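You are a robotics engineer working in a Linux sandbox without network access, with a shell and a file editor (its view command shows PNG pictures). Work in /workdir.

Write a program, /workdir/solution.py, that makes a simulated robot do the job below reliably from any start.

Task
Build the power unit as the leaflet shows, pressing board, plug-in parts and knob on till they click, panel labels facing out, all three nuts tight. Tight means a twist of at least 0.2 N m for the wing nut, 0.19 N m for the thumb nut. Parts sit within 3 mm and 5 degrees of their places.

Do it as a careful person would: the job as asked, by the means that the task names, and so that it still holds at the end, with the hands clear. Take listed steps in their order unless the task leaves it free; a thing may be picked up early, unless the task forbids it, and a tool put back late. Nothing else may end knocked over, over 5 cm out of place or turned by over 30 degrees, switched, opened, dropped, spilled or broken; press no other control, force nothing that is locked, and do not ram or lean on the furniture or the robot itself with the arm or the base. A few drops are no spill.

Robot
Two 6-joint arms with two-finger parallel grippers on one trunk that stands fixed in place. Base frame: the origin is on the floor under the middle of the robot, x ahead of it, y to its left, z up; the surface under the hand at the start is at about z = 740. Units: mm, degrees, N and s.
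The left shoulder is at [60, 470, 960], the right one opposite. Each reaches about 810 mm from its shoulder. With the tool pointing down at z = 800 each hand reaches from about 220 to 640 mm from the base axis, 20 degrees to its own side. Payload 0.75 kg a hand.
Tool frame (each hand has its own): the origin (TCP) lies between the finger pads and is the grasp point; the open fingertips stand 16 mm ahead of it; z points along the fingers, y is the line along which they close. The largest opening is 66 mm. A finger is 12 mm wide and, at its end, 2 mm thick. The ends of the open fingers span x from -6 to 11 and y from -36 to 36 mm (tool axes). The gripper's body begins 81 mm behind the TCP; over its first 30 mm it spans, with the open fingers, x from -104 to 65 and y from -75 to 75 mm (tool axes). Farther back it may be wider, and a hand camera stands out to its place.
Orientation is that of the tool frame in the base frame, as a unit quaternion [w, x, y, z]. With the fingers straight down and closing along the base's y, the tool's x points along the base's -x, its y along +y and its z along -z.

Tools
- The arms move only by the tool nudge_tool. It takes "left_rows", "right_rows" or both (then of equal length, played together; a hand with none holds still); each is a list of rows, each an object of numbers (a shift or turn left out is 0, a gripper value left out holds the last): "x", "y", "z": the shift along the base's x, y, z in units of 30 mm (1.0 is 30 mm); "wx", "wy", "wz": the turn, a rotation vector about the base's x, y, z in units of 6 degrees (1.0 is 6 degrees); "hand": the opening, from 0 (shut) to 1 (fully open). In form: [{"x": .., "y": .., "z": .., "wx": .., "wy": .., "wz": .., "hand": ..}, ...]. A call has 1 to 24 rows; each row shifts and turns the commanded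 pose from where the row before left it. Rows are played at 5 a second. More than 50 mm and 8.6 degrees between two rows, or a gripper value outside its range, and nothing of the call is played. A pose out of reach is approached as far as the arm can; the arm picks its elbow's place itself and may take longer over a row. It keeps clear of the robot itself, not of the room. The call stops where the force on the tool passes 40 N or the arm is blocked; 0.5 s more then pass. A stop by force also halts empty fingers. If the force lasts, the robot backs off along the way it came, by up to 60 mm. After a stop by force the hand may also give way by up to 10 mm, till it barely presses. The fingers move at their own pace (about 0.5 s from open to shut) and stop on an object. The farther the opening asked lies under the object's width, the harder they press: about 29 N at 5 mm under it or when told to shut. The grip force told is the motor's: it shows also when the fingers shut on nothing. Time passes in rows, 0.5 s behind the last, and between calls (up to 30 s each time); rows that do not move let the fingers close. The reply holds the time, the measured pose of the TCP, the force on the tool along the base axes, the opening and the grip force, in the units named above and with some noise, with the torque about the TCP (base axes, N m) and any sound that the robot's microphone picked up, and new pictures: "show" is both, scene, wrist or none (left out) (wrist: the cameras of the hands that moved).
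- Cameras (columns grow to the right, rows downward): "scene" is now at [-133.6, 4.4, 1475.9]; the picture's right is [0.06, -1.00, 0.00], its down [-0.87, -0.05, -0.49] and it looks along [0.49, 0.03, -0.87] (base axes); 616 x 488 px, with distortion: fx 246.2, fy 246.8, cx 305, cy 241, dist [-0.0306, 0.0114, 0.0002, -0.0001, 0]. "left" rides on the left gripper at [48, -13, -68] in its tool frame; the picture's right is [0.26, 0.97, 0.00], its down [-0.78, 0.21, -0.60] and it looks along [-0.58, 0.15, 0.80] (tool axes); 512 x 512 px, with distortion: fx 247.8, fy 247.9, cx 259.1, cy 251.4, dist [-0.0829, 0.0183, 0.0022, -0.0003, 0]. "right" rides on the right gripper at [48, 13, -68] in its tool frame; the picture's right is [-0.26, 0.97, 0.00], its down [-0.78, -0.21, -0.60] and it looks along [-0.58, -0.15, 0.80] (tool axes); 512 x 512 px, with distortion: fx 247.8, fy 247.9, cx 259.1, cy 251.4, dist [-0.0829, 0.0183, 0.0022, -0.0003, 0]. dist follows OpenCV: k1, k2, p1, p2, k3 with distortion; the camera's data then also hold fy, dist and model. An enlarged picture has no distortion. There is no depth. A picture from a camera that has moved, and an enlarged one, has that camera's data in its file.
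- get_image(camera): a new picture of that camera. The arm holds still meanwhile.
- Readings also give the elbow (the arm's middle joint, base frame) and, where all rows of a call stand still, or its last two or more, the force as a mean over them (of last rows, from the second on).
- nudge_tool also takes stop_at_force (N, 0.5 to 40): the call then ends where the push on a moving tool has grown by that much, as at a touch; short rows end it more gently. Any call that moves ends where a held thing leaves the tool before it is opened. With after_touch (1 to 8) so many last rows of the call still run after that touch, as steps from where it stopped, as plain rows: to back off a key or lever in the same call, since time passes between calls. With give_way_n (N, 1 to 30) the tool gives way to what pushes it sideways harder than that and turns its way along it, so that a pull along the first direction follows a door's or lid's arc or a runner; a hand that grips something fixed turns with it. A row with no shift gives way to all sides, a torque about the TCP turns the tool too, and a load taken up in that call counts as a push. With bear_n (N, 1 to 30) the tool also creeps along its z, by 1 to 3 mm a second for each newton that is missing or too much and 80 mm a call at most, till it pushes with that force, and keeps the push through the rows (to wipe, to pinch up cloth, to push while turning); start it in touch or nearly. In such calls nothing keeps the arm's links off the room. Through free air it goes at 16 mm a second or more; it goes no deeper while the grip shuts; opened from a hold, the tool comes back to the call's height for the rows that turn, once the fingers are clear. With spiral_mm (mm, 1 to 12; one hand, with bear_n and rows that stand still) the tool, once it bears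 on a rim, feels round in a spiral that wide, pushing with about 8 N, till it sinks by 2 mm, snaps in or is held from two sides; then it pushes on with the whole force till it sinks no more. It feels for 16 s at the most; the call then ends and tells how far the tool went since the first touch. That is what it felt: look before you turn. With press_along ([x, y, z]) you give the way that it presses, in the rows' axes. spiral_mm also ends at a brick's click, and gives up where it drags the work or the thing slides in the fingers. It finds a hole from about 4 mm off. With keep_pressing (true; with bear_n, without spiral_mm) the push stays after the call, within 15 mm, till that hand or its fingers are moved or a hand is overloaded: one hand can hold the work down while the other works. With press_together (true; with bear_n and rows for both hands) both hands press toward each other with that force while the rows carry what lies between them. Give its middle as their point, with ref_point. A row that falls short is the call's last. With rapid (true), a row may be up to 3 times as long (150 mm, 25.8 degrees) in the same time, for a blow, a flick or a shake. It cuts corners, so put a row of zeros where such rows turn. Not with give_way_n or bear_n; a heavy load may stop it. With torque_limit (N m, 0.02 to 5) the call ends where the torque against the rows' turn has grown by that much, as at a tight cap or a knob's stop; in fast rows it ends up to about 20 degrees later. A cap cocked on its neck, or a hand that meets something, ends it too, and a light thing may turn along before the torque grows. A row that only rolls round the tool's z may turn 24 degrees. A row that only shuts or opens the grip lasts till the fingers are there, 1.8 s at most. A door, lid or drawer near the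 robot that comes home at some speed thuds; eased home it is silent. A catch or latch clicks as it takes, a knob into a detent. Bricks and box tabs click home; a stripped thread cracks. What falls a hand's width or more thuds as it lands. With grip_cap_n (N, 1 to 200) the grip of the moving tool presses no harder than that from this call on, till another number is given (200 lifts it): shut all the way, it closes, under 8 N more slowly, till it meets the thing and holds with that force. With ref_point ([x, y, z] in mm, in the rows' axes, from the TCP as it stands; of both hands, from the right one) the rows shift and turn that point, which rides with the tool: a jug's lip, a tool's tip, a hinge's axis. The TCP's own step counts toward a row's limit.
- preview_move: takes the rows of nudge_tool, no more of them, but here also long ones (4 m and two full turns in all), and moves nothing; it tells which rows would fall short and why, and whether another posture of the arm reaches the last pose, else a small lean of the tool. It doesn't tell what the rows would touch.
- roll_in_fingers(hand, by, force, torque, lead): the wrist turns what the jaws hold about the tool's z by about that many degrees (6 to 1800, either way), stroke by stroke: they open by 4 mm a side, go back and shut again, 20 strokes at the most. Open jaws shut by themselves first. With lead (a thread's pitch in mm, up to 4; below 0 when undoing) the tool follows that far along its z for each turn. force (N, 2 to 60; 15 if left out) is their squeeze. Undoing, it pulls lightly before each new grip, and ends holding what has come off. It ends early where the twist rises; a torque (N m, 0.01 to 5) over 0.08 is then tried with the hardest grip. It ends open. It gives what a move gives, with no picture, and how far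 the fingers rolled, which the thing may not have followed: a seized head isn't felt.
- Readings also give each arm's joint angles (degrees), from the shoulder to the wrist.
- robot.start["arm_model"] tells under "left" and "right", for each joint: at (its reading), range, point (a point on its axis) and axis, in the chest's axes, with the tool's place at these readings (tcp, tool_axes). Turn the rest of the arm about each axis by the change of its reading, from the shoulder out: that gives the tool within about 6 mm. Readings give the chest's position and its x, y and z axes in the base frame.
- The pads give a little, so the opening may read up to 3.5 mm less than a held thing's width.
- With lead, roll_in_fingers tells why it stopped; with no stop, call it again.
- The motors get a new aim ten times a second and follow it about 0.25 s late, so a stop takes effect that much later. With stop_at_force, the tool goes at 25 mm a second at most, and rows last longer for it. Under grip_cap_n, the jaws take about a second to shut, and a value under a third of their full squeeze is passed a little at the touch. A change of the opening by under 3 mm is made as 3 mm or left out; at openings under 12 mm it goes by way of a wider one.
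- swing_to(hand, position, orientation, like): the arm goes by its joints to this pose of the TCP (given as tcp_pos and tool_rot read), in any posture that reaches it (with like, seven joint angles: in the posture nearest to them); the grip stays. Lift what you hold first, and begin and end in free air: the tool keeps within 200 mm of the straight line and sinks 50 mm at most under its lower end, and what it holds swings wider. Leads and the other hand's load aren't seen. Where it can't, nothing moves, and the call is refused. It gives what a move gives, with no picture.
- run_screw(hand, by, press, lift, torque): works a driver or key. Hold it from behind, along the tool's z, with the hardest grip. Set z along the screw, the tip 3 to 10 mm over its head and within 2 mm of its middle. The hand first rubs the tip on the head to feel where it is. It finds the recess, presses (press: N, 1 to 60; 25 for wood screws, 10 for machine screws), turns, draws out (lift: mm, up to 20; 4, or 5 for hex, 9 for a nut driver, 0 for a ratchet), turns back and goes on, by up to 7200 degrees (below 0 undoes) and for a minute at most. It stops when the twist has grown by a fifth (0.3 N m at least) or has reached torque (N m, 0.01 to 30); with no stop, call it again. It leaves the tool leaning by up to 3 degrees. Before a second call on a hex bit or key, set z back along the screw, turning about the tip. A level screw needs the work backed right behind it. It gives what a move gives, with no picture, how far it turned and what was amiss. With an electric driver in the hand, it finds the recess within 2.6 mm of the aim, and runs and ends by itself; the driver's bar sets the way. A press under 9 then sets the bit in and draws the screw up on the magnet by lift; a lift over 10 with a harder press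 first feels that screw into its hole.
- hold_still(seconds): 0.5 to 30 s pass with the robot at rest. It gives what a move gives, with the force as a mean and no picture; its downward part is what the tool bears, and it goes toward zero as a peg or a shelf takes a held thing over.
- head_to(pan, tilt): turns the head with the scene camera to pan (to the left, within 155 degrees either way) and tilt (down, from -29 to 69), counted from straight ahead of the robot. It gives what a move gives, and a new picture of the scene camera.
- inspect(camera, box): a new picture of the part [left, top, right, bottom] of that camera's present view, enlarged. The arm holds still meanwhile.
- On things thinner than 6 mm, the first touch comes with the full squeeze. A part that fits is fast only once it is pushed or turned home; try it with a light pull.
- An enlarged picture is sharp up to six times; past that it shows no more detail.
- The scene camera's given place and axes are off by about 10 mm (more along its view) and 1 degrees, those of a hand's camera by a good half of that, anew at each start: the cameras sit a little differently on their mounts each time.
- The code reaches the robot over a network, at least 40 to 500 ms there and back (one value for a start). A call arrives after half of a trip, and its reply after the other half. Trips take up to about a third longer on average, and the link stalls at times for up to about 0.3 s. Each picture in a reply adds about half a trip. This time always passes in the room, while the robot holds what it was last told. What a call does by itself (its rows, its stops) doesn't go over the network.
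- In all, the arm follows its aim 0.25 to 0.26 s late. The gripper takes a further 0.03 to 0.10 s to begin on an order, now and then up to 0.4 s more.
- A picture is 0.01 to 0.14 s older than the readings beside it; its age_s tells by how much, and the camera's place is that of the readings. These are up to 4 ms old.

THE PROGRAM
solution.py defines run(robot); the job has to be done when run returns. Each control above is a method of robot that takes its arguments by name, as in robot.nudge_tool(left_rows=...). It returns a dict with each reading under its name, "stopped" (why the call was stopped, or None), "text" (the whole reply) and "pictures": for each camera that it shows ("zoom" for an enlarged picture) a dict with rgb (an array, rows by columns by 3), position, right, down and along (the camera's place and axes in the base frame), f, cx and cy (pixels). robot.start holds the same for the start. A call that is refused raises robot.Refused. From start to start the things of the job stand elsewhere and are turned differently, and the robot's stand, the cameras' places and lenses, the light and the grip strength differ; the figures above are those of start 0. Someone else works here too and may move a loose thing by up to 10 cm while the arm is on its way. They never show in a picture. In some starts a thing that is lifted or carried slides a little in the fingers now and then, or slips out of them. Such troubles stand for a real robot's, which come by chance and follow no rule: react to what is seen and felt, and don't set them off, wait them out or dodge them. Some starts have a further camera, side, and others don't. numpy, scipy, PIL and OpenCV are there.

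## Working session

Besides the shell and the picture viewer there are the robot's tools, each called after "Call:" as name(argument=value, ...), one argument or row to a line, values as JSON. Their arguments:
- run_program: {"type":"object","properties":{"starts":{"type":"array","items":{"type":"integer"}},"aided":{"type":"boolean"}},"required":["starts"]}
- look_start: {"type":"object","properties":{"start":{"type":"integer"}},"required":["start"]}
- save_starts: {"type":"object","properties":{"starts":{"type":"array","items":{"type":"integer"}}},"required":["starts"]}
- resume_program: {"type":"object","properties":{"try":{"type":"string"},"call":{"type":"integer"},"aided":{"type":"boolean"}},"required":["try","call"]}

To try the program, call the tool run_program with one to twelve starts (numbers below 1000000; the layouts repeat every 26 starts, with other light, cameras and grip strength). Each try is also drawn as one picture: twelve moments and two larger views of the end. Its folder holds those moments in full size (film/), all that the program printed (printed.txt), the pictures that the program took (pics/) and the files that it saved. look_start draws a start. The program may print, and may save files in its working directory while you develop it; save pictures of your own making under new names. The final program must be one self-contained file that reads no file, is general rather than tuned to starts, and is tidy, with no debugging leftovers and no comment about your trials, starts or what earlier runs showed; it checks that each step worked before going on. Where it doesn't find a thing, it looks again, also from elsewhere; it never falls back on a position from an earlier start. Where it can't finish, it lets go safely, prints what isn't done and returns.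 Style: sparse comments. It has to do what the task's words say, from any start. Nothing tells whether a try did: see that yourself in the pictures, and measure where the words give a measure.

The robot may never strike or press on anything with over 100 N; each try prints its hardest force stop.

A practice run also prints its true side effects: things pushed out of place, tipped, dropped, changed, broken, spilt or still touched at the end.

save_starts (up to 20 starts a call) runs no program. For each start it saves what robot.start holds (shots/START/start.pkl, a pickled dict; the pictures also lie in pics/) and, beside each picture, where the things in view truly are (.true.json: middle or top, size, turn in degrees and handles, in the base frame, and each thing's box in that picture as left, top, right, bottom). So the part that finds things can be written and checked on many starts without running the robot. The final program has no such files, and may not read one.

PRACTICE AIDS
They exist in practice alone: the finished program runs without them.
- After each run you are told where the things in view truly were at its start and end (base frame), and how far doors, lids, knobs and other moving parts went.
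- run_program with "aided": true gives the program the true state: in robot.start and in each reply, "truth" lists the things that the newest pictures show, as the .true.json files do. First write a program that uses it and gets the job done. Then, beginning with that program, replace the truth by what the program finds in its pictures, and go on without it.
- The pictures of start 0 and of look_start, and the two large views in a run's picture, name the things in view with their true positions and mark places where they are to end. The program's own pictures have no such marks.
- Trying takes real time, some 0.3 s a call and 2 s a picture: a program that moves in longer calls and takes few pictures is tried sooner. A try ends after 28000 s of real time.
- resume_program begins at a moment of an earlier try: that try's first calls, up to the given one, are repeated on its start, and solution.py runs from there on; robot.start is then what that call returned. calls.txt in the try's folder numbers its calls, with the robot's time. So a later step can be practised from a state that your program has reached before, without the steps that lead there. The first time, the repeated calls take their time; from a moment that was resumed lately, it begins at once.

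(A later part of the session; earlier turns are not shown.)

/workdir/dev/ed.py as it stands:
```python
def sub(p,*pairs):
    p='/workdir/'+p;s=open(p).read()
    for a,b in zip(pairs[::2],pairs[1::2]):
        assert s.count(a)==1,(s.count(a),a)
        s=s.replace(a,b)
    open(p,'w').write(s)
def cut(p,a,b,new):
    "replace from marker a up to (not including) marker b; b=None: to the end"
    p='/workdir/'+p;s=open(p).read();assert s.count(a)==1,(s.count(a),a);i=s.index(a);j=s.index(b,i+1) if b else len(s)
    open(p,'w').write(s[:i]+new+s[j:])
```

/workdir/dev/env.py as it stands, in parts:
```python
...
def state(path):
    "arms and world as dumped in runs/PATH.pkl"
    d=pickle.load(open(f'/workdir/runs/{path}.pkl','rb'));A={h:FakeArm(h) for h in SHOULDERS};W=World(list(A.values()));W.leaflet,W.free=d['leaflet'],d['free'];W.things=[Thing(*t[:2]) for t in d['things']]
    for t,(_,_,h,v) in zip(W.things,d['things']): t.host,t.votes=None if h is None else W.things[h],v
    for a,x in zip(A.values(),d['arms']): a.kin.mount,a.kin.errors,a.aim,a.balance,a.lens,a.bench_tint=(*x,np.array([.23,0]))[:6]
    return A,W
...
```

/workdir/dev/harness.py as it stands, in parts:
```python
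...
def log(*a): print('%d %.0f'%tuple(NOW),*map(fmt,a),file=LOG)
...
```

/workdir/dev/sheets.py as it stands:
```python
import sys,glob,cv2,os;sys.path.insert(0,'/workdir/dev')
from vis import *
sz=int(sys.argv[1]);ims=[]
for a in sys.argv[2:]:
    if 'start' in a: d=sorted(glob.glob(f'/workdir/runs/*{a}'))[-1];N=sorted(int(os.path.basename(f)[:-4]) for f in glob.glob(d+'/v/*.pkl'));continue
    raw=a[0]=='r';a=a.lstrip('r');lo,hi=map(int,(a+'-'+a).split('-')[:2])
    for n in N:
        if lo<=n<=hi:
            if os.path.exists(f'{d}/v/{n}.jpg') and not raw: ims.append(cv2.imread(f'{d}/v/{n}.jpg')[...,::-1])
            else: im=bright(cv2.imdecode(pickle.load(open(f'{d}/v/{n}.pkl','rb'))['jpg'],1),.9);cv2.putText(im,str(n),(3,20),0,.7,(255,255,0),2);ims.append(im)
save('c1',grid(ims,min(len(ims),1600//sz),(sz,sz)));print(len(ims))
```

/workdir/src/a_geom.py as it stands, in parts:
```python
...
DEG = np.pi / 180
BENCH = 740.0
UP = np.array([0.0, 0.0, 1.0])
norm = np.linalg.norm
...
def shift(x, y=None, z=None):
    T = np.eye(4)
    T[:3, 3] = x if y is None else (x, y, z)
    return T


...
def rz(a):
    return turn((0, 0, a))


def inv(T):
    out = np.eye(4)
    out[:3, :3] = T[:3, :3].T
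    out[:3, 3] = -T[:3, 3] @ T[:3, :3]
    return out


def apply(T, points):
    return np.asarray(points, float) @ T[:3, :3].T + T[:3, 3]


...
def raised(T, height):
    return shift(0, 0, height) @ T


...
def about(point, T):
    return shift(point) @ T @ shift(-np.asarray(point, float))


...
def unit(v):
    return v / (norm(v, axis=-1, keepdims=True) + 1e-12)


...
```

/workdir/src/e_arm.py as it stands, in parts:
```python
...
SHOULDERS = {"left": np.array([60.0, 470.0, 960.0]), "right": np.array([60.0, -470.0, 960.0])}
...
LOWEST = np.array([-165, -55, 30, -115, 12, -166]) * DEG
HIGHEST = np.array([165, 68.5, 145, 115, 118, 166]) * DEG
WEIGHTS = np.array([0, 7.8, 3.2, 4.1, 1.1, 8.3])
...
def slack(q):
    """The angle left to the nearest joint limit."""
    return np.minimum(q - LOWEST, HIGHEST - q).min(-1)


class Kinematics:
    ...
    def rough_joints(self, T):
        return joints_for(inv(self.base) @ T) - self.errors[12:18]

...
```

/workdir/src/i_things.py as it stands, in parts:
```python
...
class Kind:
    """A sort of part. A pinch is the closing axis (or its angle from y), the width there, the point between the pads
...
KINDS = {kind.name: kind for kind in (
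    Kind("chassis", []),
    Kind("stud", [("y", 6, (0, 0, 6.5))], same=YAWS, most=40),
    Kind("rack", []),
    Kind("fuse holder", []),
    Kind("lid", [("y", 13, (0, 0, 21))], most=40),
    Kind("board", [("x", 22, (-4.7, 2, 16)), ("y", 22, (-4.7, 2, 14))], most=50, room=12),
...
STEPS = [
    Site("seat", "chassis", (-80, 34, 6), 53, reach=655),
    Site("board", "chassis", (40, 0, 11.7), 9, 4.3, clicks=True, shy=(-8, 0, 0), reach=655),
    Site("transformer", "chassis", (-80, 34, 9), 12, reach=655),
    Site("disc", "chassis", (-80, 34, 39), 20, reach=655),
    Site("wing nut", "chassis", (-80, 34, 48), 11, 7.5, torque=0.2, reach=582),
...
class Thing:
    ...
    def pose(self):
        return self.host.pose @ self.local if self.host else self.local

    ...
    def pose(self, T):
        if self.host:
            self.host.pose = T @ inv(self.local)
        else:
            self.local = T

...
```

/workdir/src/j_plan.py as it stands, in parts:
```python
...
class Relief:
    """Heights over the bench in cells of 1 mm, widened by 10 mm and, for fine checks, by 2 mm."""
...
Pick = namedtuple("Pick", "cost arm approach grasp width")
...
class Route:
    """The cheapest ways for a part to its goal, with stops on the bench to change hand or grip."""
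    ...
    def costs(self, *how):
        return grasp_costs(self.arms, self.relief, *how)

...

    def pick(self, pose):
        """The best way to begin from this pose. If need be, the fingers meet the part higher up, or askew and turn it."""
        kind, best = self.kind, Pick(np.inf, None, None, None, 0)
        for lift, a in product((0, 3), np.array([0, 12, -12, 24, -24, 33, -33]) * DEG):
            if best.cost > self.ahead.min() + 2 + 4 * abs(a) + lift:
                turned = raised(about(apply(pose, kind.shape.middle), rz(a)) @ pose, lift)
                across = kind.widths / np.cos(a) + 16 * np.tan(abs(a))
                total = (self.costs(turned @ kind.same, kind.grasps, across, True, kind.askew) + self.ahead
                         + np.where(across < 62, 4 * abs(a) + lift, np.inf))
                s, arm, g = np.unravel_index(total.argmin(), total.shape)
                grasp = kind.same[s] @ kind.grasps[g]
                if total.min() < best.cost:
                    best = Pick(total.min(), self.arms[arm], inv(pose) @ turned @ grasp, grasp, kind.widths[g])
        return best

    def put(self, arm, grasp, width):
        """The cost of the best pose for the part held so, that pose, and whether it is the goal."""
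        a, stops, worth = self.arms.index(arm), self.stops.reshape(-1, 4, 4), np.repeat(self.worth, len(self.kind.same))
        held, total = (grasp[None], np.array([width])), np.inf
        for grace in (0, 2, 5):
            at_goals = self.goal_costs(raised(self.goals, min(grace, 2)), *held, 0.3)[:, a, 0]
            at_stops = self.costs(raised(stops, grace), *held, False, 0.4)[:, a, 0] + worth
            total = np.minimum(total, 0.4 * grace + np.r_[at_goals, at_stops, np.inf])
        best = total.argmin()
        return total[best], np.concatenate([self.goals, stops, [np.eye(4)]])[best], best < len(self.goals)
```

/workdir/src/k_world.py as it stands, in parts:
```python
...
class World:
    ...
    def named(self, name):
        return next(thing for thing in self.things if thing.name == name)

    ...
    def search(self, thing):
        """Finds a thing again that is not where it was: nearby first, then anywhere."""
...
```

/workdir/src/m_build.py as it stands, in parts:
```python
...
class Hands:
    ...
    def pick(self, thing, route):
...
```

View /workdir/pics/c1.png

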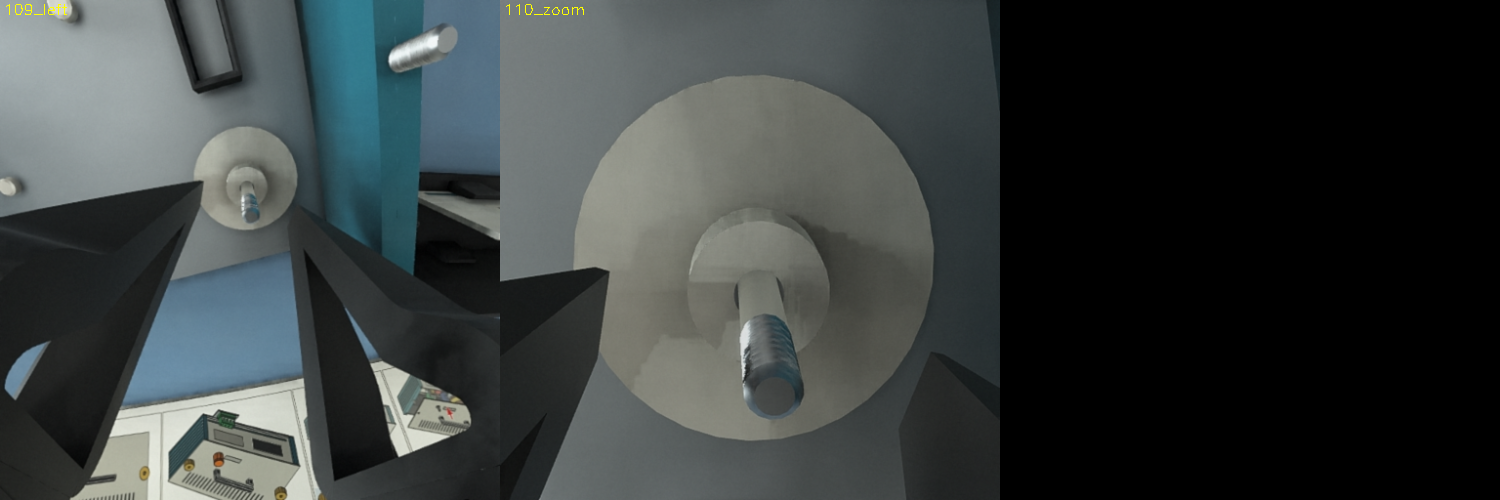

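```bash
cd /workdir && cat > /tmp/t430.py <<'E'
exec(open('/workdir/dev/env.py').read())
A,W=state('061_start430/state89');b=W.named('board');site=STEPS[1]
b.pose=shift(*(np.array([646,15,752])-b.middle))@b.pose;k=b.kind
for x in W.arms: print(x.kin.errors[:6]*U,x.kin.errors[12:18]/DEG)
for a in (-24,-33,33):
    T=about(b.middle,rz(a*DEG))@b.pose
    for x in W.arms:
        q=x.kin.rough_joints(T@k.grasps);q2=x.kin.rough_joints(raised(T@k.grasps,60));g=np.minimum(slack(q),slack(q2)).argmax()
        print(a,x.side,g,q[g]/DEG,q2[g]/DEG)
print(inv(k.grasps[0])[:3,3],k.grasps[0])
E
python3 /tmp/t430.py; python3 - <<'E'
import pickle
d=pickle.load(open('/workdir/shots/0/start.pkl','rb'));print([j['range'] for j in d['arm_model']['left']['joints']] if 'joints' in d['arm_model']['left'] else d['arm_model']['left'])
E
cat src/f_motion.py
```

```text
[ 0.12 -0.87 -1.8  -0.06  0.62  0.08] [ 0.48 -0.33 -0.17 -1.66 -0.38 -2.63]
[-0.06  0.88  0.15 -0.14  0.02  0.1 ] [ 0.62  0.15 -0.03 -2.32 -1.61  1.37]
-24 left 21 [-39.22  69.21  43.91  17.3   18.2  164.29] [-39.27  62.05  46.42  14.29  22.72 167.48]
-24 right 1 [ 48.82  76.51  21.2  -37.94  80.63  87.92] [ 48.81  71.85  21.2  -37.45  84.2   84.88]
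-33 left 21 [ -36.68   69.42   43.44  -11.77   18.33 -160.54] [ -36.72   62.24   45.98   -9.05   22.85 -163.46]
-33 right 1 [ 48.85  76.43  21.2  -37.65  86.47  94.77] [ 48.84  71.89  21.2  -37.48  89.95  91.84]
33 left 1 [-47.94  76.8   21.34  41.9   72.49 -78.26] [-47.98  71.79  21.34  40.99  76.38 -74.95]
33 right 1 [ 42.42  76.99  21.2  -14.85  46.21  25.89] [ 42.42  71.58  21.2  -13.43  51.39  23.8 ]
[17.24 -4.7  22.75] [[-0.   -1.    0.   -4.7 ]
 [-0.64  0.    0.77 -6.35]
 [-0.77  0.   -0.64 27.83]
 [ 0.    0.    0.    1.  ]]
{'at': [59.73, 8.09, 0.0, 73.03, 0.05, 99.9, 59.56], 'range': [[-175.0, 175.0], [-104.0, 70.0], [0.0, 0.0], [2.0, 178.0], [-175.0, 175.0], [-105.0, 126.0], [-175.0, 175.0]], 'point': [[60.0, 470.0, -48.1], [60.0, 470.0, 0.0], [60.0, 470.0, 0.0], [111.0, 382.6, 288.6], [210.6, 212.0, 319.5], [260.4, 126.6, 335.0], [259.4, 128.2, 230.2]], 'axis': [[0.0, 0.0, -1.0], [0.8637, 0.5041, 0.0], [0.0, 0.0, 0.0], [0.8637, 0.5041, 0.0], [-0.498, 0.8533, -0.1544], [0.8637, 0.504, -0.0009], [0.0097, -0.0149, 0.9998]], 'slides': [False, False, False, False, False, False, False], 'tcp': [258.5, 129.6, 135.3], 'tool_axes': [[-1.0, 0.0023, 0.009], [0.0024, 0.9999, 0.0149], [-0.009, 0.0149, -0.9998]]}


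# ---------------------------------------------------------------- moving an arm with soft, sticky joints

STIFFNESS = np.array([43, 265, 227, 78, 37, 10.4]) * 1000
SAG = np.array([0, 0.133, 0.11, 0, 0, 0]) * DEG / 1000
PLAY = np.array([0.13, 0.0, 0.38, 0.17, 0.15, 0.2]) * DEG
OPENING = 66.0
ROW_UNITS = np.repeat((30, 6 * DEG), 3)
DOWN = ry(np.pi)
CLEAR_SIGHT = unit(np.array([0, -0.4, 1]))
PARK = np.array([0, -20, 115, 0, 85, 0]) * DEG


class Trouble(Exception):
    """A step did not go as planned."""


class Stopped(Trouble):
    """The robot ended a move early."""


class Missing(Trouble):
    """A part is gone from where it was put in."""


class Home(Trouble):
    """A part turns out to be fast at its place."""


class Arm:
    def __init__(self, robot, side):
        self.robot, self.side, self.shoulder = robot, side, shift(SHOULDERS[side])
        self.heard, self.twists = "", []
        self.lens, self.bench_tint, self.balance = None, None, np.ones(3, np.float32)
        self.note(robot.start)
        self.kin = Kinematics(side)
        self.aim = self.q + self.lead(self.q, 0)
        ahead = apply(inv(self.nominal(self.q) @ MOUNTS[side]), robot.start["pictures"][side]["position"])[2]
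        self.stated_mount = MOUNTS[side] @ shift(0, 0, ahead)

    def nominal(self, q):
        return chain(self.shoulder, q)[-1]

    def note(self, reply):
        q = np.delete(reply[self.side + "_joint angles"], 2) * DEG
        q[[0, 3, 5]] *= -1 if self.side == "left" else 1
        frames = chain(self.shoulder, q)
        J = jacobian(frames, frames[-1, :3, 3])[:3]
        miss = reply[self.side + "_tcp_pos"] - frames[-1, :3, 3]
        self.reply, self.q = reply, q + J.T @ np.linalg.solve(J @ J.T + 250 ** 2 * np.eye(3), miss)
        self.width = reply[self.side + "_width"]
        self.listen(reply)

    def listen(self, reply):
        self.heard += "".join(line for line in reply["text"].splitlines() if line.startswith("heard"))
        return reply

    @property
    def tool(self):
        return self.kin.tool(self.q)

    @property
    def clicked(self):
        return "click" in self.heard or "snap" in self.heard

    @property
    def parked(self):
        return abs(self.q - PARK).max() < 5 * DEG

    @property
    def squeezing(self):
        return self.reply[self.side + "_grasp_force"] > 8

    @property
    def torque(self):
        return self.reply[self.side + "_wrist_torque"][2]

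    def lead(self, q, way):
        """How far the aim lies ahead of joints that move this way."""
        torque = gravity(chain(self.shoulder, q))
        return way * (PLAY + (0, 0.1 * DEG / 1000 * max(torque[1], 2000), 0, 0, 0, 0)) - SAG * torque

    def leverage(self, q):
        """The motion of the pads per motion of the joints."""
        frames = chain(self.kin.base, q + self.kin.bent(q))
        return jacobian(frames, apply(frames[-1], PAD))

    def nudge(self, steps, width=None, **options):
        rows = [dict(zip(("x", "y", "z", "wx", "wy", "wz"), (step / ROW_UNITS).tolist())) for step in steps]
        if width is not None:
            rows[0]["hand"] = float(np.clip(width / OPENING, 0, 1))
        for i in range(0, len(rows), 24):
            self.note(self.robot.nudge_tool(**{self.side + "_rows": rows[i:i + 24]}, **options))
            if self.reply["stopped"] or "out of reach" in self.reply["text"]:
                self.aim = self.q + self.lead(self.q, 0)
                self.kin.shunned += [] if "left the tool" in self.reply["text"] else [self.tool]
                raise Stopped(f"the {self.side} arm fell short ({self.reply['stopped'] or 'out of reach'})")

    def grip(self, width, **options):
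        self.nudge(np.zeros((2, 6)), width, **options)

    def play(self, path, width=None, push=None, **options):
        """Leads the joints through the path, a row each; with `push`, against something, with a force and torque each."""
        steps, last, T = [], self.q, self.nominal(self.aim)
        rest = self.lead(last, 0)
        way = np.clip((self.aim - last - rest) / (self.lead(last, 1) - rest), -1, 1)
        if push is not None:
            way = np.sign(push[0] @ self.leverage(last)) * (0, push[0][2] != 0, 0, 0, 0, push[0][5] != 0)
        for i, q in enumerate(path):
            way = np.clip(way + (q - last) / (0.03 * DEG), -1, 1)
            aim = q + self.lead(q, way) + (0 if push is None else push[i] @ self.leverage(q) / STIFFNESS)
            last, before, T = q, T, self.nominal(aim)
            step = offset(before, T)
            parts = int(max(norm(step[:3]) / 48, norm(step[3:]) / (8.5 * DEG))) + 1
            steps += [step / parts] * parts
        self.nudge(steps, width, **options)
        self.aim = self.q + self.lead(self.q, way) if push is None else aim

    def relax(self):
        self.play([self.q] * 2, push=np.zeros((2, 6)))

    def shove(self, force):
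        """Presses down and eases off again in one call, so that no click falls between two calls."""
        self.play([self.q] * 8, push=np.outer([force] * 7 + [2], (0, 0, -1, 0, 0, 0)))

    def jiggle(self, twist):
        """Bears down lightly while it leans to all sides in turn, and twists to and fro."""
        pushes = [(1.5 * np.cos(a), 1.5 * np.sin(a), -3, 0, 0, 6000 * twist * np.sin(1.5 * a)) for a in np.arange(12) * 60 * DEG]
        self.play([self.q] * 13, push=np.array([*pushes, (0, 0, -2, 0, 0, 0)]))

    def stroke(self, T, axis, relief):
        """The joint path that turns the hand from T clockwise about the upright axis, as far as it goes."""
        tools = np.array([about(axis, rz(-a * DEG)) @ T for a in range(0, 335, 5)])
        good = (slack(self.kin.rough_joints(tools)) > 0) & (relief.pinch(tools, 36, True) < 3)
        return np.array([self.kin.joints(T) for T in tools[:np.argmin(np.r_[good, False])]])

    def twist(self, path, before):
        """Turns on along the path, bearing down lightly. Returns the twist beyond that of free running, N m,
        as a mean of several readings if it is high or was so before."""
        self.play(path, push=[np.array([0, 0, -1.5, 0, 0, -1])] * len(path))
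        self.twists.append(self.torque)
        readings, free = self.twists[-1:], np.median(self.twists)
        while len(readings) < 5 and max(np.mean(readings) - free, before) > 0.16:
            self.nudge(np.zeros((1, 6)))
            readings.append(self.torque)
            log("readings", np.array(readings) * 100, free)  #D
        return np.mean(readings) - free

    def take_up_play(self):
        """Brings the shoulder's aim to where that joint is about to sink."""
        before, play = self.aim, (self.q + self.lead(self.q, 0.8) - self.aim) * (0, 1, 0, 0, 0, 0)
        if play[1] > 0.25 * DEG:
            self.aim = before + play
            log("play", play[1] / DEG)  #D
            self.nudge([offset(self.nominal(before), self.nominal(self.aim))])

    def creep(self, move, free=True):
        """Shifts the hand down without turning its aim, which it follows far more steadily."""
        before, frames = self.q, chain(self.shoulder, self.q)
        gain = self.leverage(self.q) @ np.linalg.inv(jacobian(frames, frames[-1, :3, 3]))
        step, rows = np.linalg.solve(gain[:3, :3], move), int(norm(move) / 4) + 1
        self.aim = joints_for(inv(self.shoulder) @ shift(step) @ self.nominal(self.aim))
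        self.nudge([np.r_[step / rows, 0, 0, 0]] * rows)
        if free:
            way = np.sign(self.q - before) * (abs(self.q - before) > 0.15 * DEG)
            self.aim = self.q + np.clip(self.aim - self.q, *(self.lead(self.q, np.where(way, way, k)) for k in (-1, 1)))

    def paced(self, path, speed=40.0):
        """The dense joint path in rows of at most `speed` mm, easing in and out."""
        path = np.array(path)
        poses = [self.nominal(q) for q in path]
        steps = np.array([offset(a, b) for a, b in zip(poses, poses[1:])])
        length = np.r_[0, np.cumsum(np.maximum(norm(steps[:, :3], axis=1) / speed, norm(steps[:, 3:], axis=1) / (7.4 * DEG)))]
        n = int(length[-1] + 1) + (length[-1] > 0.5)
        pace = np.minimum(np.minimum(np.arange(n), np.arange(n)[::-1]) + 0.5, 1)
        at = np.cumsum(pace) / pace.sum() * length[-1]
        return np.array([np.interp(at, length, joint) for joint in path.T]).T

    def follow(self, path, width=None, speed=40.0):
        self.play(self.paced(path, speed), width)

    def swing(self, q, width=None):
        self.follow(np.linspace(self.q, q, 20), width)

    def line(self, start, end, step):
        d = offset(start, end)
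        n = int(max(norm(d[:3]) / step, norm(d[3:]) / (6 * DEG))) + 1
        return [self.kin.joints(moved(start, d * k / n)) for k in range(1, n + 1)]

    def slide(self, T, speed=12.0, width=None):
        self.play(self.line(self.tool, T, speed), width)

    def rise(self, height, speed=12.0):
        self.slide(raised(self.tool, height), speed)

    def miss(self, T, points):
        """How far sideways these points of the tool are from where T puts them."""
        return norm((apply(T, points) - apply(self.tool, points))[..., :2], axis=-1).max()

    def bearings(self, T):
        out = unit((T - self.shoulder)[:3, 3] * (1, 1, 0))
        return np.array([out, np.cross(UP, out), UP])

    def aloft(self, T, height, reserve):
        return shift((reserve, reserve, height) @ self.bearings(T)) @ T

    def poise(self, T, point, slant=1.0):
        """Comes down over T on a slant, so that no joint has to turn back through its play."""
        if self.tool[2, 3] < T[2, 3] + 24:
            self.slide(self.aloft(T, 32, 3.5 * slant))
        self.slide(self.aloft(T, 17, 2.2 * slant), 8)
        self.close_in(self.aloft(T, 7, 0.7 * slant), point)

    def close_in(self, T, point):
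        self.take_up_play()
        axes, radius = self.bearings(T), norm((T - self.shoulder)[:2, 3])
        out, side, up = axes @ (apply(T, point) - apply(self.tool, point))
        if -0.1 < side < 0.4:
            side = 0
        else:
            side += (np.sign(side) * PLAY[0] - self.aim[0] + self.q[0]) * radius * (0.8 if side > 0 else 0.5)
        self.creep((min(out, 0), side, min(up, 0)) @ axes)

    def sink(self, steps, most=2.3):
        """Goes straight down by these steps, till the hand is held up and has lately fallen `most` mm short."""
        short = 0.0
        self.take_up_play()
        for step in steps:
            height = self.tool[2, 3]
            self.creep(-step * UP, free=False)
            short = max(0.7 * short + 0.9 * step - height + self.tool[2, 3], 0)
            if short > most:
                break

    def travel(self, T, relief, width=None, load=np.zeros((0, 3))):
        """Takes the hand and its load over everything to T."""
        points = np.vstack([hand_at(self.width), hand_at(width or 0), load])
        ends = np.array([self.q, self.kin.joints(T)])
        drawn_in = np.where((1, 0, 0, 0, 0, 1), ends, PARK)
        for straight, corners in ((True, ends), (False, ends), (False, [ends[0], *drawn_in, ends[1]])):
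            way = [q for a, b in zip(corners, corners[1:])
                   for q in np.linspace(a, b, 3 + int((abs(b - a) * (30, 30, 25, 12, 12, 8)).max()))]
            poses = np.array([self.kin.tool(q) for q in way])
            if straight:
                poses[:, :3, 3] = np.linspace(poses[0, :3, 3], T[:3, 3], len(poses))
            lift = np.maximum(relief.lift(posed(poses, points)) + 16, 0)
            z = np.pad(poses[:, 2, 3] + np.minimum(lift, 170), 1)
            z = np.max([z[2:], z[1:-1], z[:-2]], 0)
            poses[:, 2, 3] = np.minimum(np.maximum.accumulate(z), np.maximum.accumulate(z[::-1])[::-1])
            path = np.array([self.q, *self.line(self.tool, poses[0], 15), *map(self.kin.joints, poses[1:]),
                             *self.line(poses[-1], T, 15)])
            if lift.max() < 170 and slack(path).min() > -7 * DEG and abs(np.diff(path, axis=0)).max() < 25 * DEG:
                break
        path[:, 1] = np.minimum(path[:, 1], HIGHEST[1])
        if poses[0, 2, 3] > self.tool[2, 3] + 25:
            start = len(self.line(self.tool, poses[0], 15))
            self.follow(path[:start + 1], speed=25)
            path = np.vstack([self.q, path[start:]])
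        self.follow(path, width, 30 if len(load) else 40)

    def watch(self, point):
        """Turns the camera to the point from near the shoulder."""
        waist = heading(point - self.shoulder[:3, 3])
        postures = [np.r_[waist, np.array([-35, 120, 0, pitch, 0]) * DEG] for pitch in range(20, 90, 3)]
        self.swing(max(postures, key=lambda q: unit(apply(inv(self.kin.tool(q) @ self.kin.eye), point)) @ CLEAR_SIGHT))

    def close_view(self, points, margin):
        """An enlarged picture of these points and `margin` mm around them."""
        p = apply(inv(self.tool @ self.kin.eye), points)
        p[:, 2] = np.maximum(p[:, 2], 0.6 * norm(p[:, :2], axis=1))
        pixels = np.clip(cv2.projectPoints(p, 0 * UP, 0 * UP, *self.lens)[0][:, 0], 0, 512)
        half = np.clip(np.ptp(pixels, axis=0).max() / 2 + margin * self.lens[0][0, 0] / p[:, 2].mean(), 50, 256)
        middle = np.clip((pixels.min(0) + pixels.max(0)) / 2, half, 512 - half)
        return self.picture([*(middle - half), *(middle + half)] if half < 215 else None)

    def picture(self, box=None):
        if box is None:
            picture = self.listen(self.robot.get_image(camera=self.side))["pictures"][self.side]
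            self.lens = lens_of(picture)
        else:
            picture = self.listen(self.robot.inspect(camera=self.side, box=[int(b) for b in box]))["pictures"]["zoom"]
        view = View(picture)
        view.arm, view.width = self, self.width
        view.q = joints_for(inv(self.shoulder) @ view.read @ inv(self.stated_mount))
        return self.locate(view)

    def locate(self, view):
        view.tool = self.kin.tool(view.q)
        view.pose, view.hand = view.tool @ self.kin.eye, finger_bodies(view.tool, view.width)
        return view
```

```bash
cd /workdir && cat > dev/reach.py <<'E'
exec(open('/workdir/dev/env.py').read())
R=float(sys.argv[1])
sts=['061_start430/state89']+[s[14:-4] for s in sorted(glob.glob('/workdir/runs/061_start42[45]/state5?.pkl'))]
rel=Relief([]);res={}
for st in sts:
  A,W=state(st)
  for name in ['board','lid','transformer','seat','relay','capacitor','terminal block','knob','choke','thumb nut','disc','fan','heat sink','wing nut']:
    k=KINDS[name];r=Route(W.arms,k,rel,np.zeros((0,4,4)));r.ahead=k.prices
    for i,rest in enumerate(k.lying):
      for yaw in (range(0,180,15) if len(k.same)<24 else [0]):
        T=shift(60+R*np.cos(.5),470-R*np.sin(.5),BENCH)@rz(yaw*DEG)@rest
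        res.setdefault((name,i),[]).append(r.pick(T).arm is not None)
print(R,{f'{n[:5]}{i}':int(100*np.mean(v)) for (n,i),v in res.items()})
E
for r in 725 741; do python3 dev/reach.py $r; done; sed -n '/^class Load/,$p' src/i_things.py
```

```text
725.0 {'board0': 100, 'lid0': 13, 'trans0': 100, 'seat0': 100, 'relay0': 100, 'relay1': 100, 'relay2': 100, 'capac0': 100, 'capac1': 100, 'termi0': 100, 'termi1': 100, 'knob0': 100, 'choke0': 100, 'thumb0': 100, 'disc0': 100, 'fan0': 100, 'heat 0': 100, 'wing 0': 66}
741.0 {'board0': 25, 'lid0': 0, 'trans0': 66, 'seat0': 0, 'relay0': 66, 'relay1': 8, 'relay2': 5, 'capac0': 100, 'capac1': 58, 'termi0': 50, 'termi1': 0, 'knob0': 0, 'choke0': 30, 'thumb0': 0, 'disc0': 0, 'fan0': 100, 'heat 0': 63, 'wing 0': 0}
class Load:
    """A thing in a hand, with its pose in tool axes. Its anchors are the poses that it was taken in and has slid to."""

    def __init__(self, arm, thing, grasp, width):
        self.arm, self.thing, self.grasp, self.width, self.score, self.seen = arm, thing, grasp, width, 0.0, False
        self.source, self.pose = arm.tool, inv(arm.tool) @ thing.pose
        if arm.width < width + 3:
            self.pose = self.squared(self.pose)
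        self.anchors = [self.pose]

    def squared(self, T):
        """The pose once the fingers have centred it."""
        pad, closing = apply(T @ self.grasp, PAD), (T @ self.grasp)[:3, 1]
        square = turn(unit(np.cross(closing, (0, 1, 0))) * np.arccos(min(closing[1], 1)))
        return shift(0, -pad[1], 0) @ about(pad, square) @ T

    @property
    def held(self):
        return self.arm.width > 0.35 * self.width - 0.5

    @property
    def hull(self):
        return apply(self.pose, self.thing.kind.hull)

    def height_over(self, place):
        return (self.arm.tool @ self.pose - place)[2, 3]
```

```bash
cd /workdir && python3 - <<'E'
exec(open('dev/ed.py').read())
cut('src/j_plan.py','    def pick(self, pose):','    def put(self, arm','''    def pick(self, pose):
        """The best way to begin from this pose. If need be, the fingers meet the part higher up, or askew and turn it,
        or short of its middle if it is far off."""
        kind, best, middle = self.kind, Pick(np.inf, None, None, None, 0), apply(pose, self.kind.shape.middle)
        back = min(((at - middle) * (1, 1, 0) for at in SHOULDERS.values()), key=norm)
        easings = [0 * UP, 3 * UP, *[short * unit(back) + 2 * UP for short in (3, 6, 9) if norm(back) > 700]]
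        for easing, a in product(easings, np.array([0, 12, -12, 24, -24, 33, -33]) * DEG):
            price = 4 * abs(a) + norm(easing)
            if best.cost > self.ahead.min() + 2 + price:
                turned = shift(easing) @ about(middle, rz(a)) @ pose
                across = kind.widths / np.cos(a) + 16 * np.tan(abs(a))
                total = (self.costs(turned @ kind.same, kind.grasps, across, True, kind.askew) + self.ahead
                         + np.where(across < 62, price, np.inf))
                s, arm, g = np.unravel_index(total.argmin(), total.shape)
                grasp = kind.same[s] @ kind.grasps[g]
                if total.min() < best.cost:
                    best = Pick(total.min(), self.arms[arm], inv(pose) @ turned @ grasp, grasp, kind.widths[g])
        return best

''')
sub('src/e_arm.py','[165, 68.5,','[165, 69.3,')
sub('src/i_things.py','Kind("lid", [("y", 13, (0, 0, 21))], most=40)','Kind("lid", [("y", 13, (0, 0, 21))], most=50)')
E
for r in 725 741 748; do python3 dev/reach.py $r; done; grep -h "== pick" runs/061*/log.txt runs/058*/log.txt| awk '$NF>45' | cut -d' ' -f5- | sort | uniq -c | sort -k2 | awk '{print $2,$3,$(NF-3),$NF}' | awk '$3>6' | head -30; cat runs/0[56]*/trace.txt | awk -F'[][]' '{split($6,q," "); if(q[2]>66) c[int(q[2])]++} END{for(k in c) print k,c[k]}'
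```

```text
725.0 {'board0': 100, 'lid0': 75, 'trans0': 100, 'seat0': 100, 'relay0': 100, 'relay1': 100, 'relay2': 100, 'capac0': 100, 'capac1': 100, 'termi0': 100, 'termi1': 100, 'knob0': 100, 'choke0': 100, 'thumb0': 100, 'disc0': 100, 'fan0': 100, 'heat 0': 100, 'wing 0': 83}
741.0 {'board0': 100, 'lid0': 58, 'trans0': 100, 'seat0': 100, 'relay0': 100, 'relay1': 91, 'relay2': 91, 'capac0': 100, 'capac1': 100, 'termi0': 100, 'termi1': 63, 'knob0': 100, 'choke0': 100, 'thumb0': 100, 'disc0': 100, 'fan0': 100, 'heat 0': 100, 'wing 0': 66}
748.0 {'board0': 61, 'lid0': 50, 'trans0': 100, 'seat0': 33, 'relay0': 100, 'relay1': 36, 'relay2': 55, 'capac0': 100, 'capac1': 88, 'termi0': 100, 'termi1': 8, 'knob0': 33, 'choke0': 86, 'thumb0': 33, 'disc0': 0, 'fan0': 100, 'heat 0': 100, 'wing 0': 30}
capacitor 8.96 8.96 49.87
66 69
67 58
68 57
69 16
```

```bash
cd /workdir && sed -i 's/Kind("lid", \[("y", 13, (0, 0, 21))\], most=50)/Kind("lid", [("y", 13, (0, 0, 21))], most=40)/' src/i_things.py; awk '$1>=1440 && $1<=1612' runs/061_start429/log.txt | grep -v "unit\|play\|examine\|search" | cut -c1-120 | head -75
```

```text
1444 1759 sunk [0.7 -0.1 1.1 0.1 0.1 0.2]
1445 1761 push 8 [0.3 -0.3 1.2 0.1 0.4 0.3] [-1.8 -3.9 6.1]
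1446 1761 anchor [0.3 -0.0 -0.7 0.3 0.2 -0.1]
1446 1761 held 0.67 486 [0.3 -0.0 -0.7 0.3 0.2 -0.1] 22.80
1447 1764 push 14 [-0.0 -1.0 1.7 -0.3 0.6 0.1] [1.5 4.2 7.4]
1448 1764 held 0.64 488 [-0.0 0.0 0.0 0.0 -0.0 -0.0] 22.80
1449 1766   TEXT heard: snap
1449 1766 push 20 [-1.0 -2.4 0.5 -0.5 0.9 0.1] [-2.9 -4.3 2.0]
1454 1770 sight knob 0.64 0.77 519 [-0.1 0.1 1.1 0.1 -1.0 -0.1]
1454 1770 check [-0.3 -0.4 2.0 -0.3 0.3 0.0] heard: snap
1454 1770 #### STATE 18 thumb nut
1454 1770 == pick thumb nut 1.69 right 25.50 20.08
1456 1772 sight thumb nut 0.86 0.77 491 [-0.3 -0.3 0.2 -0.0 0.1 -2.8]
1461 1778 at [-1.1 -0.2 -4.2 -0.1 -0.1 -0.1]
1462 1780 grip 23.20 32.20
1464 1781 held 0.89 545 [-0.0 0.0 -0.1 -0.0 -0.1 -0.0] 23.20
1464 1781 put 2.24 False [340.0 -20.0 740.0]
1466 1783 held 0.88 546 [-0.0 -0.0 -0.0 -0.0 -0.0 0.0] 23.20
1471 1788 down [-1.8 -2.3 -0.6 -0.5 0.5 0.0]
1474 1791 == pick thumb nut 0.02 left 25.50 0.81
1477 1800 sight thumb nut 0.83 0.46 491 [-0.9 -1.9 -0.1 0.1 -0.1 -0.4]
1481 1804 at [-0.4 0.2 -0.8 0.1 0.4 0.5]
1482 1805 grip 23.20 32.30
1484 1806 held 0.88 567 [-0.3 0.1 0.1 0.1 0.2 0.0] 23.20
1484 1806 put 0.01 True [421.5 270.9 811.1]
1487 1812 held 0.68 571 [-0.0 0.0 0.0 0.0 0.0 0.0] 23.20
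1491 1814 held 0.65 572 [-0.0 0.0 0.0 0.0 0.0 0.0] 23.20
1493 1816 at [-0.4 -0.5 -0.3 0.2 0.4 0.2]
1496 1818 sunk [-0.8 -1.2 9.5 0.2 0.2 0.3]
1501 1822 sight thumb nut 0.14 0.07 493 [-1.5 1.1 0.7 49.5 108.5 -113.8]
1501 1822 !!! TROUBLE the thumb nut does not sit right
1502 1824 == pick thumb nut 0.01 left 25.50 1.46
1504 1825 sight thumb nut 0.11 0.03 500 [-4.2 5.9 -0.1 -0.0 -0.0 -0.4]
1504 1825 !!! TROUBLE the thumb nut is not where it was
1521 1857 == aside thumb nut
1521 1857 == pick thumb nut 1.44 left 25.50 7.75
1523 1862 sight thumb nut 0.72 0.43 479 [0.1 0.4 0.3 0.1 -0.0 0.1]
1527 1866 at [0.1 1.2 0.0 -0.1 0.3 0.8]
1528 1867 grip 23.20 31.70
1530 1868 held 0.81 522 [-0.2 0.2 0.1 0.0 -0.2 0.2] 23.20
1530 1868 put 1.17 False [409.2 372.9 752.6]
1532 1872 held 0.80 523 [-0.0 0.0 -0.0 0.0 0.0 0.0] 23.20
1538 1878 down [-0.9 0.8 -0.8 -0.2 0.1 -0.1]
1557 1912 == pick thumb nut 3.86 left 25.50 40.55
1559 1918 sight thumb nut 0.54 0.72 413 [0.4 -0.0 2.5 -0.0 0.1 0.2]
1563 1923 at [0.9 -0.1 -1.0 0.3 -0.3 0.0]
1564 1924 grip 23.60 31.70
1566 1926 anchor [0.2 0.0 2.9 -0.3 -3.8 0.4]
1566 1926 anchor [0.3 0.8 2.7 -7.9 -3.5 -2.2]
1566 1926 held 0.81 439 [0.3 0.8 2.7 -7.9 -3.5 -2.2] 23.60
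1566 1926 put 2.08 False [440.0 384.0 740.0]
1568 1931 held 0.83 450 [-0.0 0.0 0.0 -0.0 -0.0 0.0] 23.60
1573 1936 down [-2.9 -0.4 0.0 -0.5 0.6 0.0]
1576 1939 == pick thumb nut 0.00 left 25.50 0.81
1578 1943 sight thumb nut 0.80 0.87 491 [-2.1 -1.4 -0.5 -0.0 0.0 1.2]
1582 1947 at [-0.5 0.1 0.6 0.0 -0.1 0.4]
1583 1949 grip 23.90 31.70
1585 1950 held 0.85 570 [0.4 0.1 0.2 0.1 0.3 -0.0] 23.90
1585 1950 put 0.00 True [422.0 271.2 811.2]
1587 1952 held 0.69 574 [0.0 0.0 0.0 -0.0 0.0 0.0] 23.90
1591 1955 held 0.67 575 [0.0 0.0 0.0 -0.0 0.0 -0.0] 23.90
1593 1956 at [0.1 0.4 1.2 -0.1 0.5 0.2]
1596 1959 sunk [1.4 -0.1 9.4 -0.1 0.3 0.3]
1601 1962 sight thumb nut 0.00 0.02 573 [-0.5 0.4 -11.3 -1.0 -0.1 -0.5]
1601 1962 !!! TROUBLE the thumb nut does not sit right
1602 1964 == aside thumb nut
1602 1964 == pick thumb nut 0.89 left 25.50 1.25
1604 1965 sight thumb nut 0.10 0.03 495 [-6.8 3.8 -0.1 -0.0 -0.0 -0.1]
1604 1965 !!! TROUBLE the thumb nut is not where it was
```

```bash
cd /workdir && awk '$1>=1030 && $1<=1056' runs/061_start426/log.txt | cut -c1-150; echo; awk '$1>=1755 && $1<=1816' runs/061_start426/log.txt | grep -v "unit\|play\|examine\|search" | cut -c1-120; echo; grep -B12 -A6 "passed its limit" runs/061_start432/log.txt | cut -c1-130
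```

```text
1030 1310 unit 0.78 284 [0.1 0.1 0.2 0.0 0.1 0.0]
1031 1311 at [-0.2 0.6 2.6 0.1 0.1 -0.3]
1035 1316 at [-1.2 0.9 0.8 0.1 -0.2 0.1]
1039 1320 at [-1.0 1.0 -2.5 0.2 0.2 0.1]
1040 1321 sunk [-0.5 0.3 10.1 -0.0 0.1 0.1]
1041 1324 wiggled [0.2 2.1 5.6 0.2 0.1 -0.1]
1042 1325 sunk [0.2 2.1 5.6 0.2 0.1 -0.1]
1043 1327 push 8 [-0.0 2.2 5.4 0.1 0.0 -0.1] [-8.7 8.5 2.1]
1044 1327 held 0.83 358 [-0.2 0.0 -0.3 0.0 -2.8 0.1] 12.90
1045 1329 push 14 [-0.3 2.4 2.8 3.1 0.2 -0.2] [-9.9 10.5 1.0]
1046 1329 anchor [-0.5 -0.2 -1.5 -0.1 -6.5 0.1]
1046 1329 held 0.81 344 [-0.5 -0.2 -1.5 -0.1 -6.5 0.1] 12.90
1048 1332   TEXT stopped in row 4 (left hand): the force on the tool passed its limit at 40 N (the readings are from after the stop); the commanded po
1048 1332 !!! TROUBLE the left arm fell short (stopped in row 4 (left hand): the force on the tool passed its limit at 40 N (the readings are from aft
1050 1334 == aside fuse
1050 1334 put 1.82 False [284.0 48.0 740.0]
1053 1341 held 0.92 338 [-0.5 0.0 0.0 0.1 -3.3 -0.3] 12.90

1760 2192 at [1.1 1.5 0.9 0.1 -0.1 0.1]
1761 2193 grip 5.50 24.00
1762 2194 drag 5.13 3.22 [-0.8 -2.6 0.3 -0.2 -0.4 -0.3] 5.50
1763 2194 drag 12.82 2.79 [-1.7 -6.3 0.4 -0.3 -0.1 -0.8] 5.50
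1764 2195 drag 23.01 1.75 [-2.7 -10.1 0.5 -0.3 -0.1 -1.3] 5.50
1765 2196 drag 31.70 1.50 [-2.3 -8.5 0.4 -0.4 -0.1 -0.8] 5.50
1766 2197 drag 37.94 1.50 [-2.2 -7.4 1.2 -0.7 -0.5 -0.5] 5.50
1767 2198 drag 43.44 1.62 [-2.1 -7.2 1.6 -0.7 -0.5 -0.2] 5.50
1768 2199   TEXT stopped in row 1 (left hand): the held thing left the tool; the commanded pose is now the measured one
1768 2199 !!! TROUBLE the left arm fell short (stopped in row 1 (left hand): the held thing left the tool; the commanded
1779 2218 == pull left [-28.3 28.3 0.0] []
1785 2226 at [0.8 0.8 0.3 0.1 0.0 -0.1]
1786 2227 grip 5.50 23.60
1787 2228 drag 2.98 3.75 [-2.0 -1.9 0.1 -0.2 -0.2 -0.1] 5.50
1788 2229 drag 6.39 4.40 [-4.4 -4.4 -0.1 -0.1 0.1 -0.5] 5.50
1789 2229 drag 12.48 4.38 [-7.5 -7.6 0.6 -0.2 0.3 -0.9] 5.50
1790 2230 drag 17.99 4.50 [-7.0 -7.1 1.8 -0.0 0.4 -0.7] 5.50
1791 2231   TEXT stopped in row 1 (left hand): the held thing left the tool; the commanded pose is now the measured one
1791 2231 !!! TROUBLE the left arm fell short (stopped in row 1 (left hand): the held thing left the tool; the commanded
1802 2250 == pick thumb nut 0.36 right 25.50 10.05
1805 2258 sight thumb nut 0.93 0.77 503 [0.7 0.0 0.1 0.0 0.1 2.7]
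1809 2262 at [-0.7 1.1 -1.2 -0.4 -0.0 -0.7]
1810 2263 grip 23.40 24.20
1812 2264 held 0.82 534 [-0.1 0.1 -0.3 0.0 -0.2 -0.0] 23.40
1812 2264 put 0.26 True [400.6 3.7 810.4]
1813 2267   TEXT stopped in row 6 (right hand): the held thing left the tool; the commanded pose is now the measured one
1813 2267 !!! TROUBLE the right arm fell short (stopped in row 6 (right hand): the held thing left the tool; the command

1106 1499 push 20 [-1.4 -2.6 1.5 -1.0 0.4 -0.0] [1.5 2.3 4.7]
1107 1499 held 0.71 122 [-0.7 -0.2 -0.5 -0.2 0.4 -0.9] 12.70
1108 1502 push 26 [-1.6 -3.9 -4.2 -2.2 1.1 0.6] [-4.7 -8.5 3.6]
1109 1502 anchor [-3.3 -0.1 -5.8 0.0 2.3 0.4]
1109 1502 held 0.69 121 [-3.3 -0.1 -5.8 0.0 2.3 0.4] 12.50
1113 1506 unit 0.54 340 [0.6 0.3 0.1 -0.0 -0.0 -0.0]
1114 1506 sight fuse 0.90 0.86 390 [-0.5 -0.2 0.8 -4.6 2.0 -1.1]
1114 1506 check [-1.4 -2.5 3.0 -8.9 4.4 -0.0] 
1122 1516 press 12 [0.3 1.2 0.3 0.4 -0.4 0.6] [-1.2 -1.1 7.6]
1123 1519 press 18 [0.3 1.2 0.3 0.6 -0.4 0.4] [7.9 12.6 5.9]
1124 1521 press 24 [0.3 1.1 0.3 0.9 -0.6 0.1] [8.1 10.4 6.2]
1125 1524 press 29 [0.4 1.1 0.2 1.0 -0.7 -0.0] [5.3 7.2 7.7]
1126 1525   TEXT stopped in row 5 (right hand): the force on the tool passed its limit at 40 N (the readings are from after the st
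1127 1525 unit 0.51 277 [-0.5 -0.6 -0.1 -0.1 -0.2 -0.0]
1128 1525 sight fuse 0.84 0.71 207 [-0.2 -0.4 0.1 -0.1 -0.1 0.1]
1128 1525 check [-1.1 -2.2 3.3 -8.9 4.5 -0.0] 
1128 1525 !!! TROUBLE the fuse does not sit right
1130 1528 == pick fuse 0.54 left 14 9.95
1133 1536 sight fuse 0.91 0.89 416 [0.2 -0.1 0.5 0.1 -0.0 -0.0]
```

```bash
cd /workdir && cat > /tmp/tn.py <<'E'
import glob,re,sys
for part in ('thumb nut','wing nut'):
  ok=[];bad=[];rej=[]
  for f in sorted(glob.glob('/workdir/runs/0[56]*/log.txt')):
    if int(f[14:17])<51: continue
    cur=None;last=None;seq=[]
    for l in open(f):
        if '#### STATE' in l: cur=l.strip().split(' ',5)[-1];last=None
        if cur!=part: continue
        m=re.search(r'(sunk|wiggled) \[(\S+) (\S+) (\S+)',l)
        if m: last=float(m[4]);seq.append(last)
        if ' at [' in l and last is not None: rej.append(last);last=None;seq=[]
        if last is not None and ' check ' in l: ok.append((last,float(l.split('[')[1].split()[2]),len(seq)));last=None;seq=[]
        if last is not None and 'TROUBLE' in l: bad.append((f[14:26],seq));last=None;seq=[]
  print(part,'ok',sorted(ok)[::4],sorted(ok)[-12:]);print('bad',bad);print('rej',sorted(rej))
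E
python3 /tmp/tn.py; awk '$1>=1680 && $1<=1850' runs/061_start429/log.txt | grep "sunk\|wigg\|check\| at \|unit\|TROU" | cut -c1-100 | head -40; awk '$1>=1485 && $1<=1501' runs/061_start429/log.txt | grep unit; python3 dev/sheets.py 380 061_start429 1491 1492 1500 1501 1591 1592 1600 1601
```

```text
thumb nut ok [(-4.8, 5.5, 3), (3.4, 5.1, 1), (5.0, 4.9, 1), (5.2, 4.7, 1), (5.3, 4.6, 1), (5.3, 5.7, 1), (5.4, 5.4, 1), (5.5, 5.2, 3), (5.6, 5.1, 1), (5.7, 5.6, 1), (5.8, 5.7, 1), (5.8, 6.1, 3), (5.9, 5.7, 1), (6.0, 5.6, 1), (6.0, 6.3, 1), (6.1, 6.2, 1), (6.2, 6.3, 1), (6.4, 6.3, 1), (6.5, 6.1, 1), (6.7, 6.5, 1), (7.2, 6.7, 1)] [(6.4, 6.5, 1), (6.5, 6.1, 1), (6.5, 6.1, 1), (6.6, 5.6, 3), (6.6, 6.1, 1), (6.7, 6.4, 1), (6.7, 6.5, 1), (6.7, 7.0, 1), (6.8, 6.2, 1), (6.9, 6.1, 3), (7.2, 6.7, 1), (7.5, 7.2, 1)]
bad [('055_start396', [11.8, 9.5, -4.8]), ('056_start396', [17.1, 15.4]), ('058_start394', [12.0, 11.9]), ('061_start429', [9.5]), ('061_start429', [9.4]), ('061_start429', [9.2])]
rej [9.6, 11.5, 11.6, 11.7, 11.8, 11.8, 11.8, 11.9, 11.9, 11.9, 11.9, 12.0, 12.0, 12.0, 12.0, 12.1, 12.1, 12.2, 12.2, 12.2, 12.2, 12.2, 12.2, 12.2, 12.4, 12.4, 12.5, 12.6, 12.6, 12.6, 12.7, 12.8, 12.9, 13.0, 13.0, 13.4, 13.6, 13.7, 14.5]
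wing nut ok [(3.7, 2.9, 1), (4.6, 5.1, 1), (4.8, 4.7, 1), (4.9, 5.0, 3), (5.1, 4.7, 1), (5.1, 5.1, 1), (5.3, 4.8, 1), (5.4, 4.9, 1), (5.5, 4.9, 1), (5.7, 5.1, 1), (5.8, 5.1, 1), (6.1, 5.6, 1)] [(5.7, 5.0, 1), (5.7, 5.1, 1), (5.7, 5.3, 1), (5.7, 5.6, 1), (5.7, 5.9, 1), (5.8, 5.1, 1), (5.8, 5.9, 1), (6.1, 5.1, 1), (6.1, 5.2, 1), (6.1, 5.6, 1), (6.2, 5.7, 1), (7.5, 5.8, 3)]
bad []
rej []
1683 2088 at [-0.3 0.5 -0.2 0.1 0.2 0.3]
1689 2093 unit 0.86 160 [-0.4 1.4 -0.9 1.1 0.3 0.1]
1693 2096 unit 0.75 178 [-0.1 0.6 -0.3 0.2 -0.3 0.2]
1694 2097 at [0.6 -0.1 0.5 -0.3 0.3 0.3]
1697 2100 sunk [1.8 -0.5 9.2 -0.3 0.1 0.3]
1701 2103 unit 0.88 199 [0.3 -1.6 1.0 -1.1 -0.0 -0.2]
1702 2103 !!! TROUBLE the thumb nut does not sit right
1705 2106 !!! TROUBLE the thumb nut is not where it was
1729 2152 at [0.1 0.9 0.4 0.2 -0.2 -0.1]
1765 2208 at [0.8 0.3 0.4 0.1 -0.1 0.1]
1784 2229 at [0.2 -0.6 -0.0 0.1 -0.1 -0.2]
1803 2252 at [-0.7 -0.4 0.4 0.0 0.1 0.3]
1809 2256 unit 0.90 158 [-0.2 1.0 -0.6 0.9 0.3 0.1]
1813 2259 unit 0.74 186 [-0.3 0.1 -0.0 0.0 -0.3 0.1]
1814 2260 at [0.3 0.8 0.4 0.1 0.3 0.0]
1818 2264 at [0.2 -0.2 0.2 0.1 0.1 0.4]
1821 2267 sunk [-0.6 -0.4 9.7 -0.0 -0.1 0.4]
1822 2270 wiggled [-0.4 -0.6 9.6 0.1 -0.1 0.2]
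1825 2272 unit 0.75 157 [0.5 0.3 -0.8 0.3 0.3 -0.2]
1829 2274 unit 0.76 183 [-0.6 -0.3 1.0 -0.4 -0.3 0.1]
1830 2276 at [0.4 -0.1 0.5 0.9 0.5 0.1]
1835 2280 sunk [1.5 2.1 3.4 1.0 0.2 0.1]
1839 2284 unit 0.86 212 [0.3 -1.9 0.6 -1.2 0.0 -0.1]
1840 2284 check [0.9 2.0 5.1 1.1 0.1 0.0] 
1847 2295 at [0.4 -1.1 0.7 0.3 0.2 0.2]
1488 1812 unit 0.80 159 [-0.6 1.6 -0.6 0.9 0.7 0.0]
1492 1814 unit 0.76 186 [-0.1 -0.4 0.7 -0.2 -0.2 0.1]
1500 1822 unit 0.85 183 [0.4 -1.4 0.6 -1.0 -0.0 -0.2]
8
```

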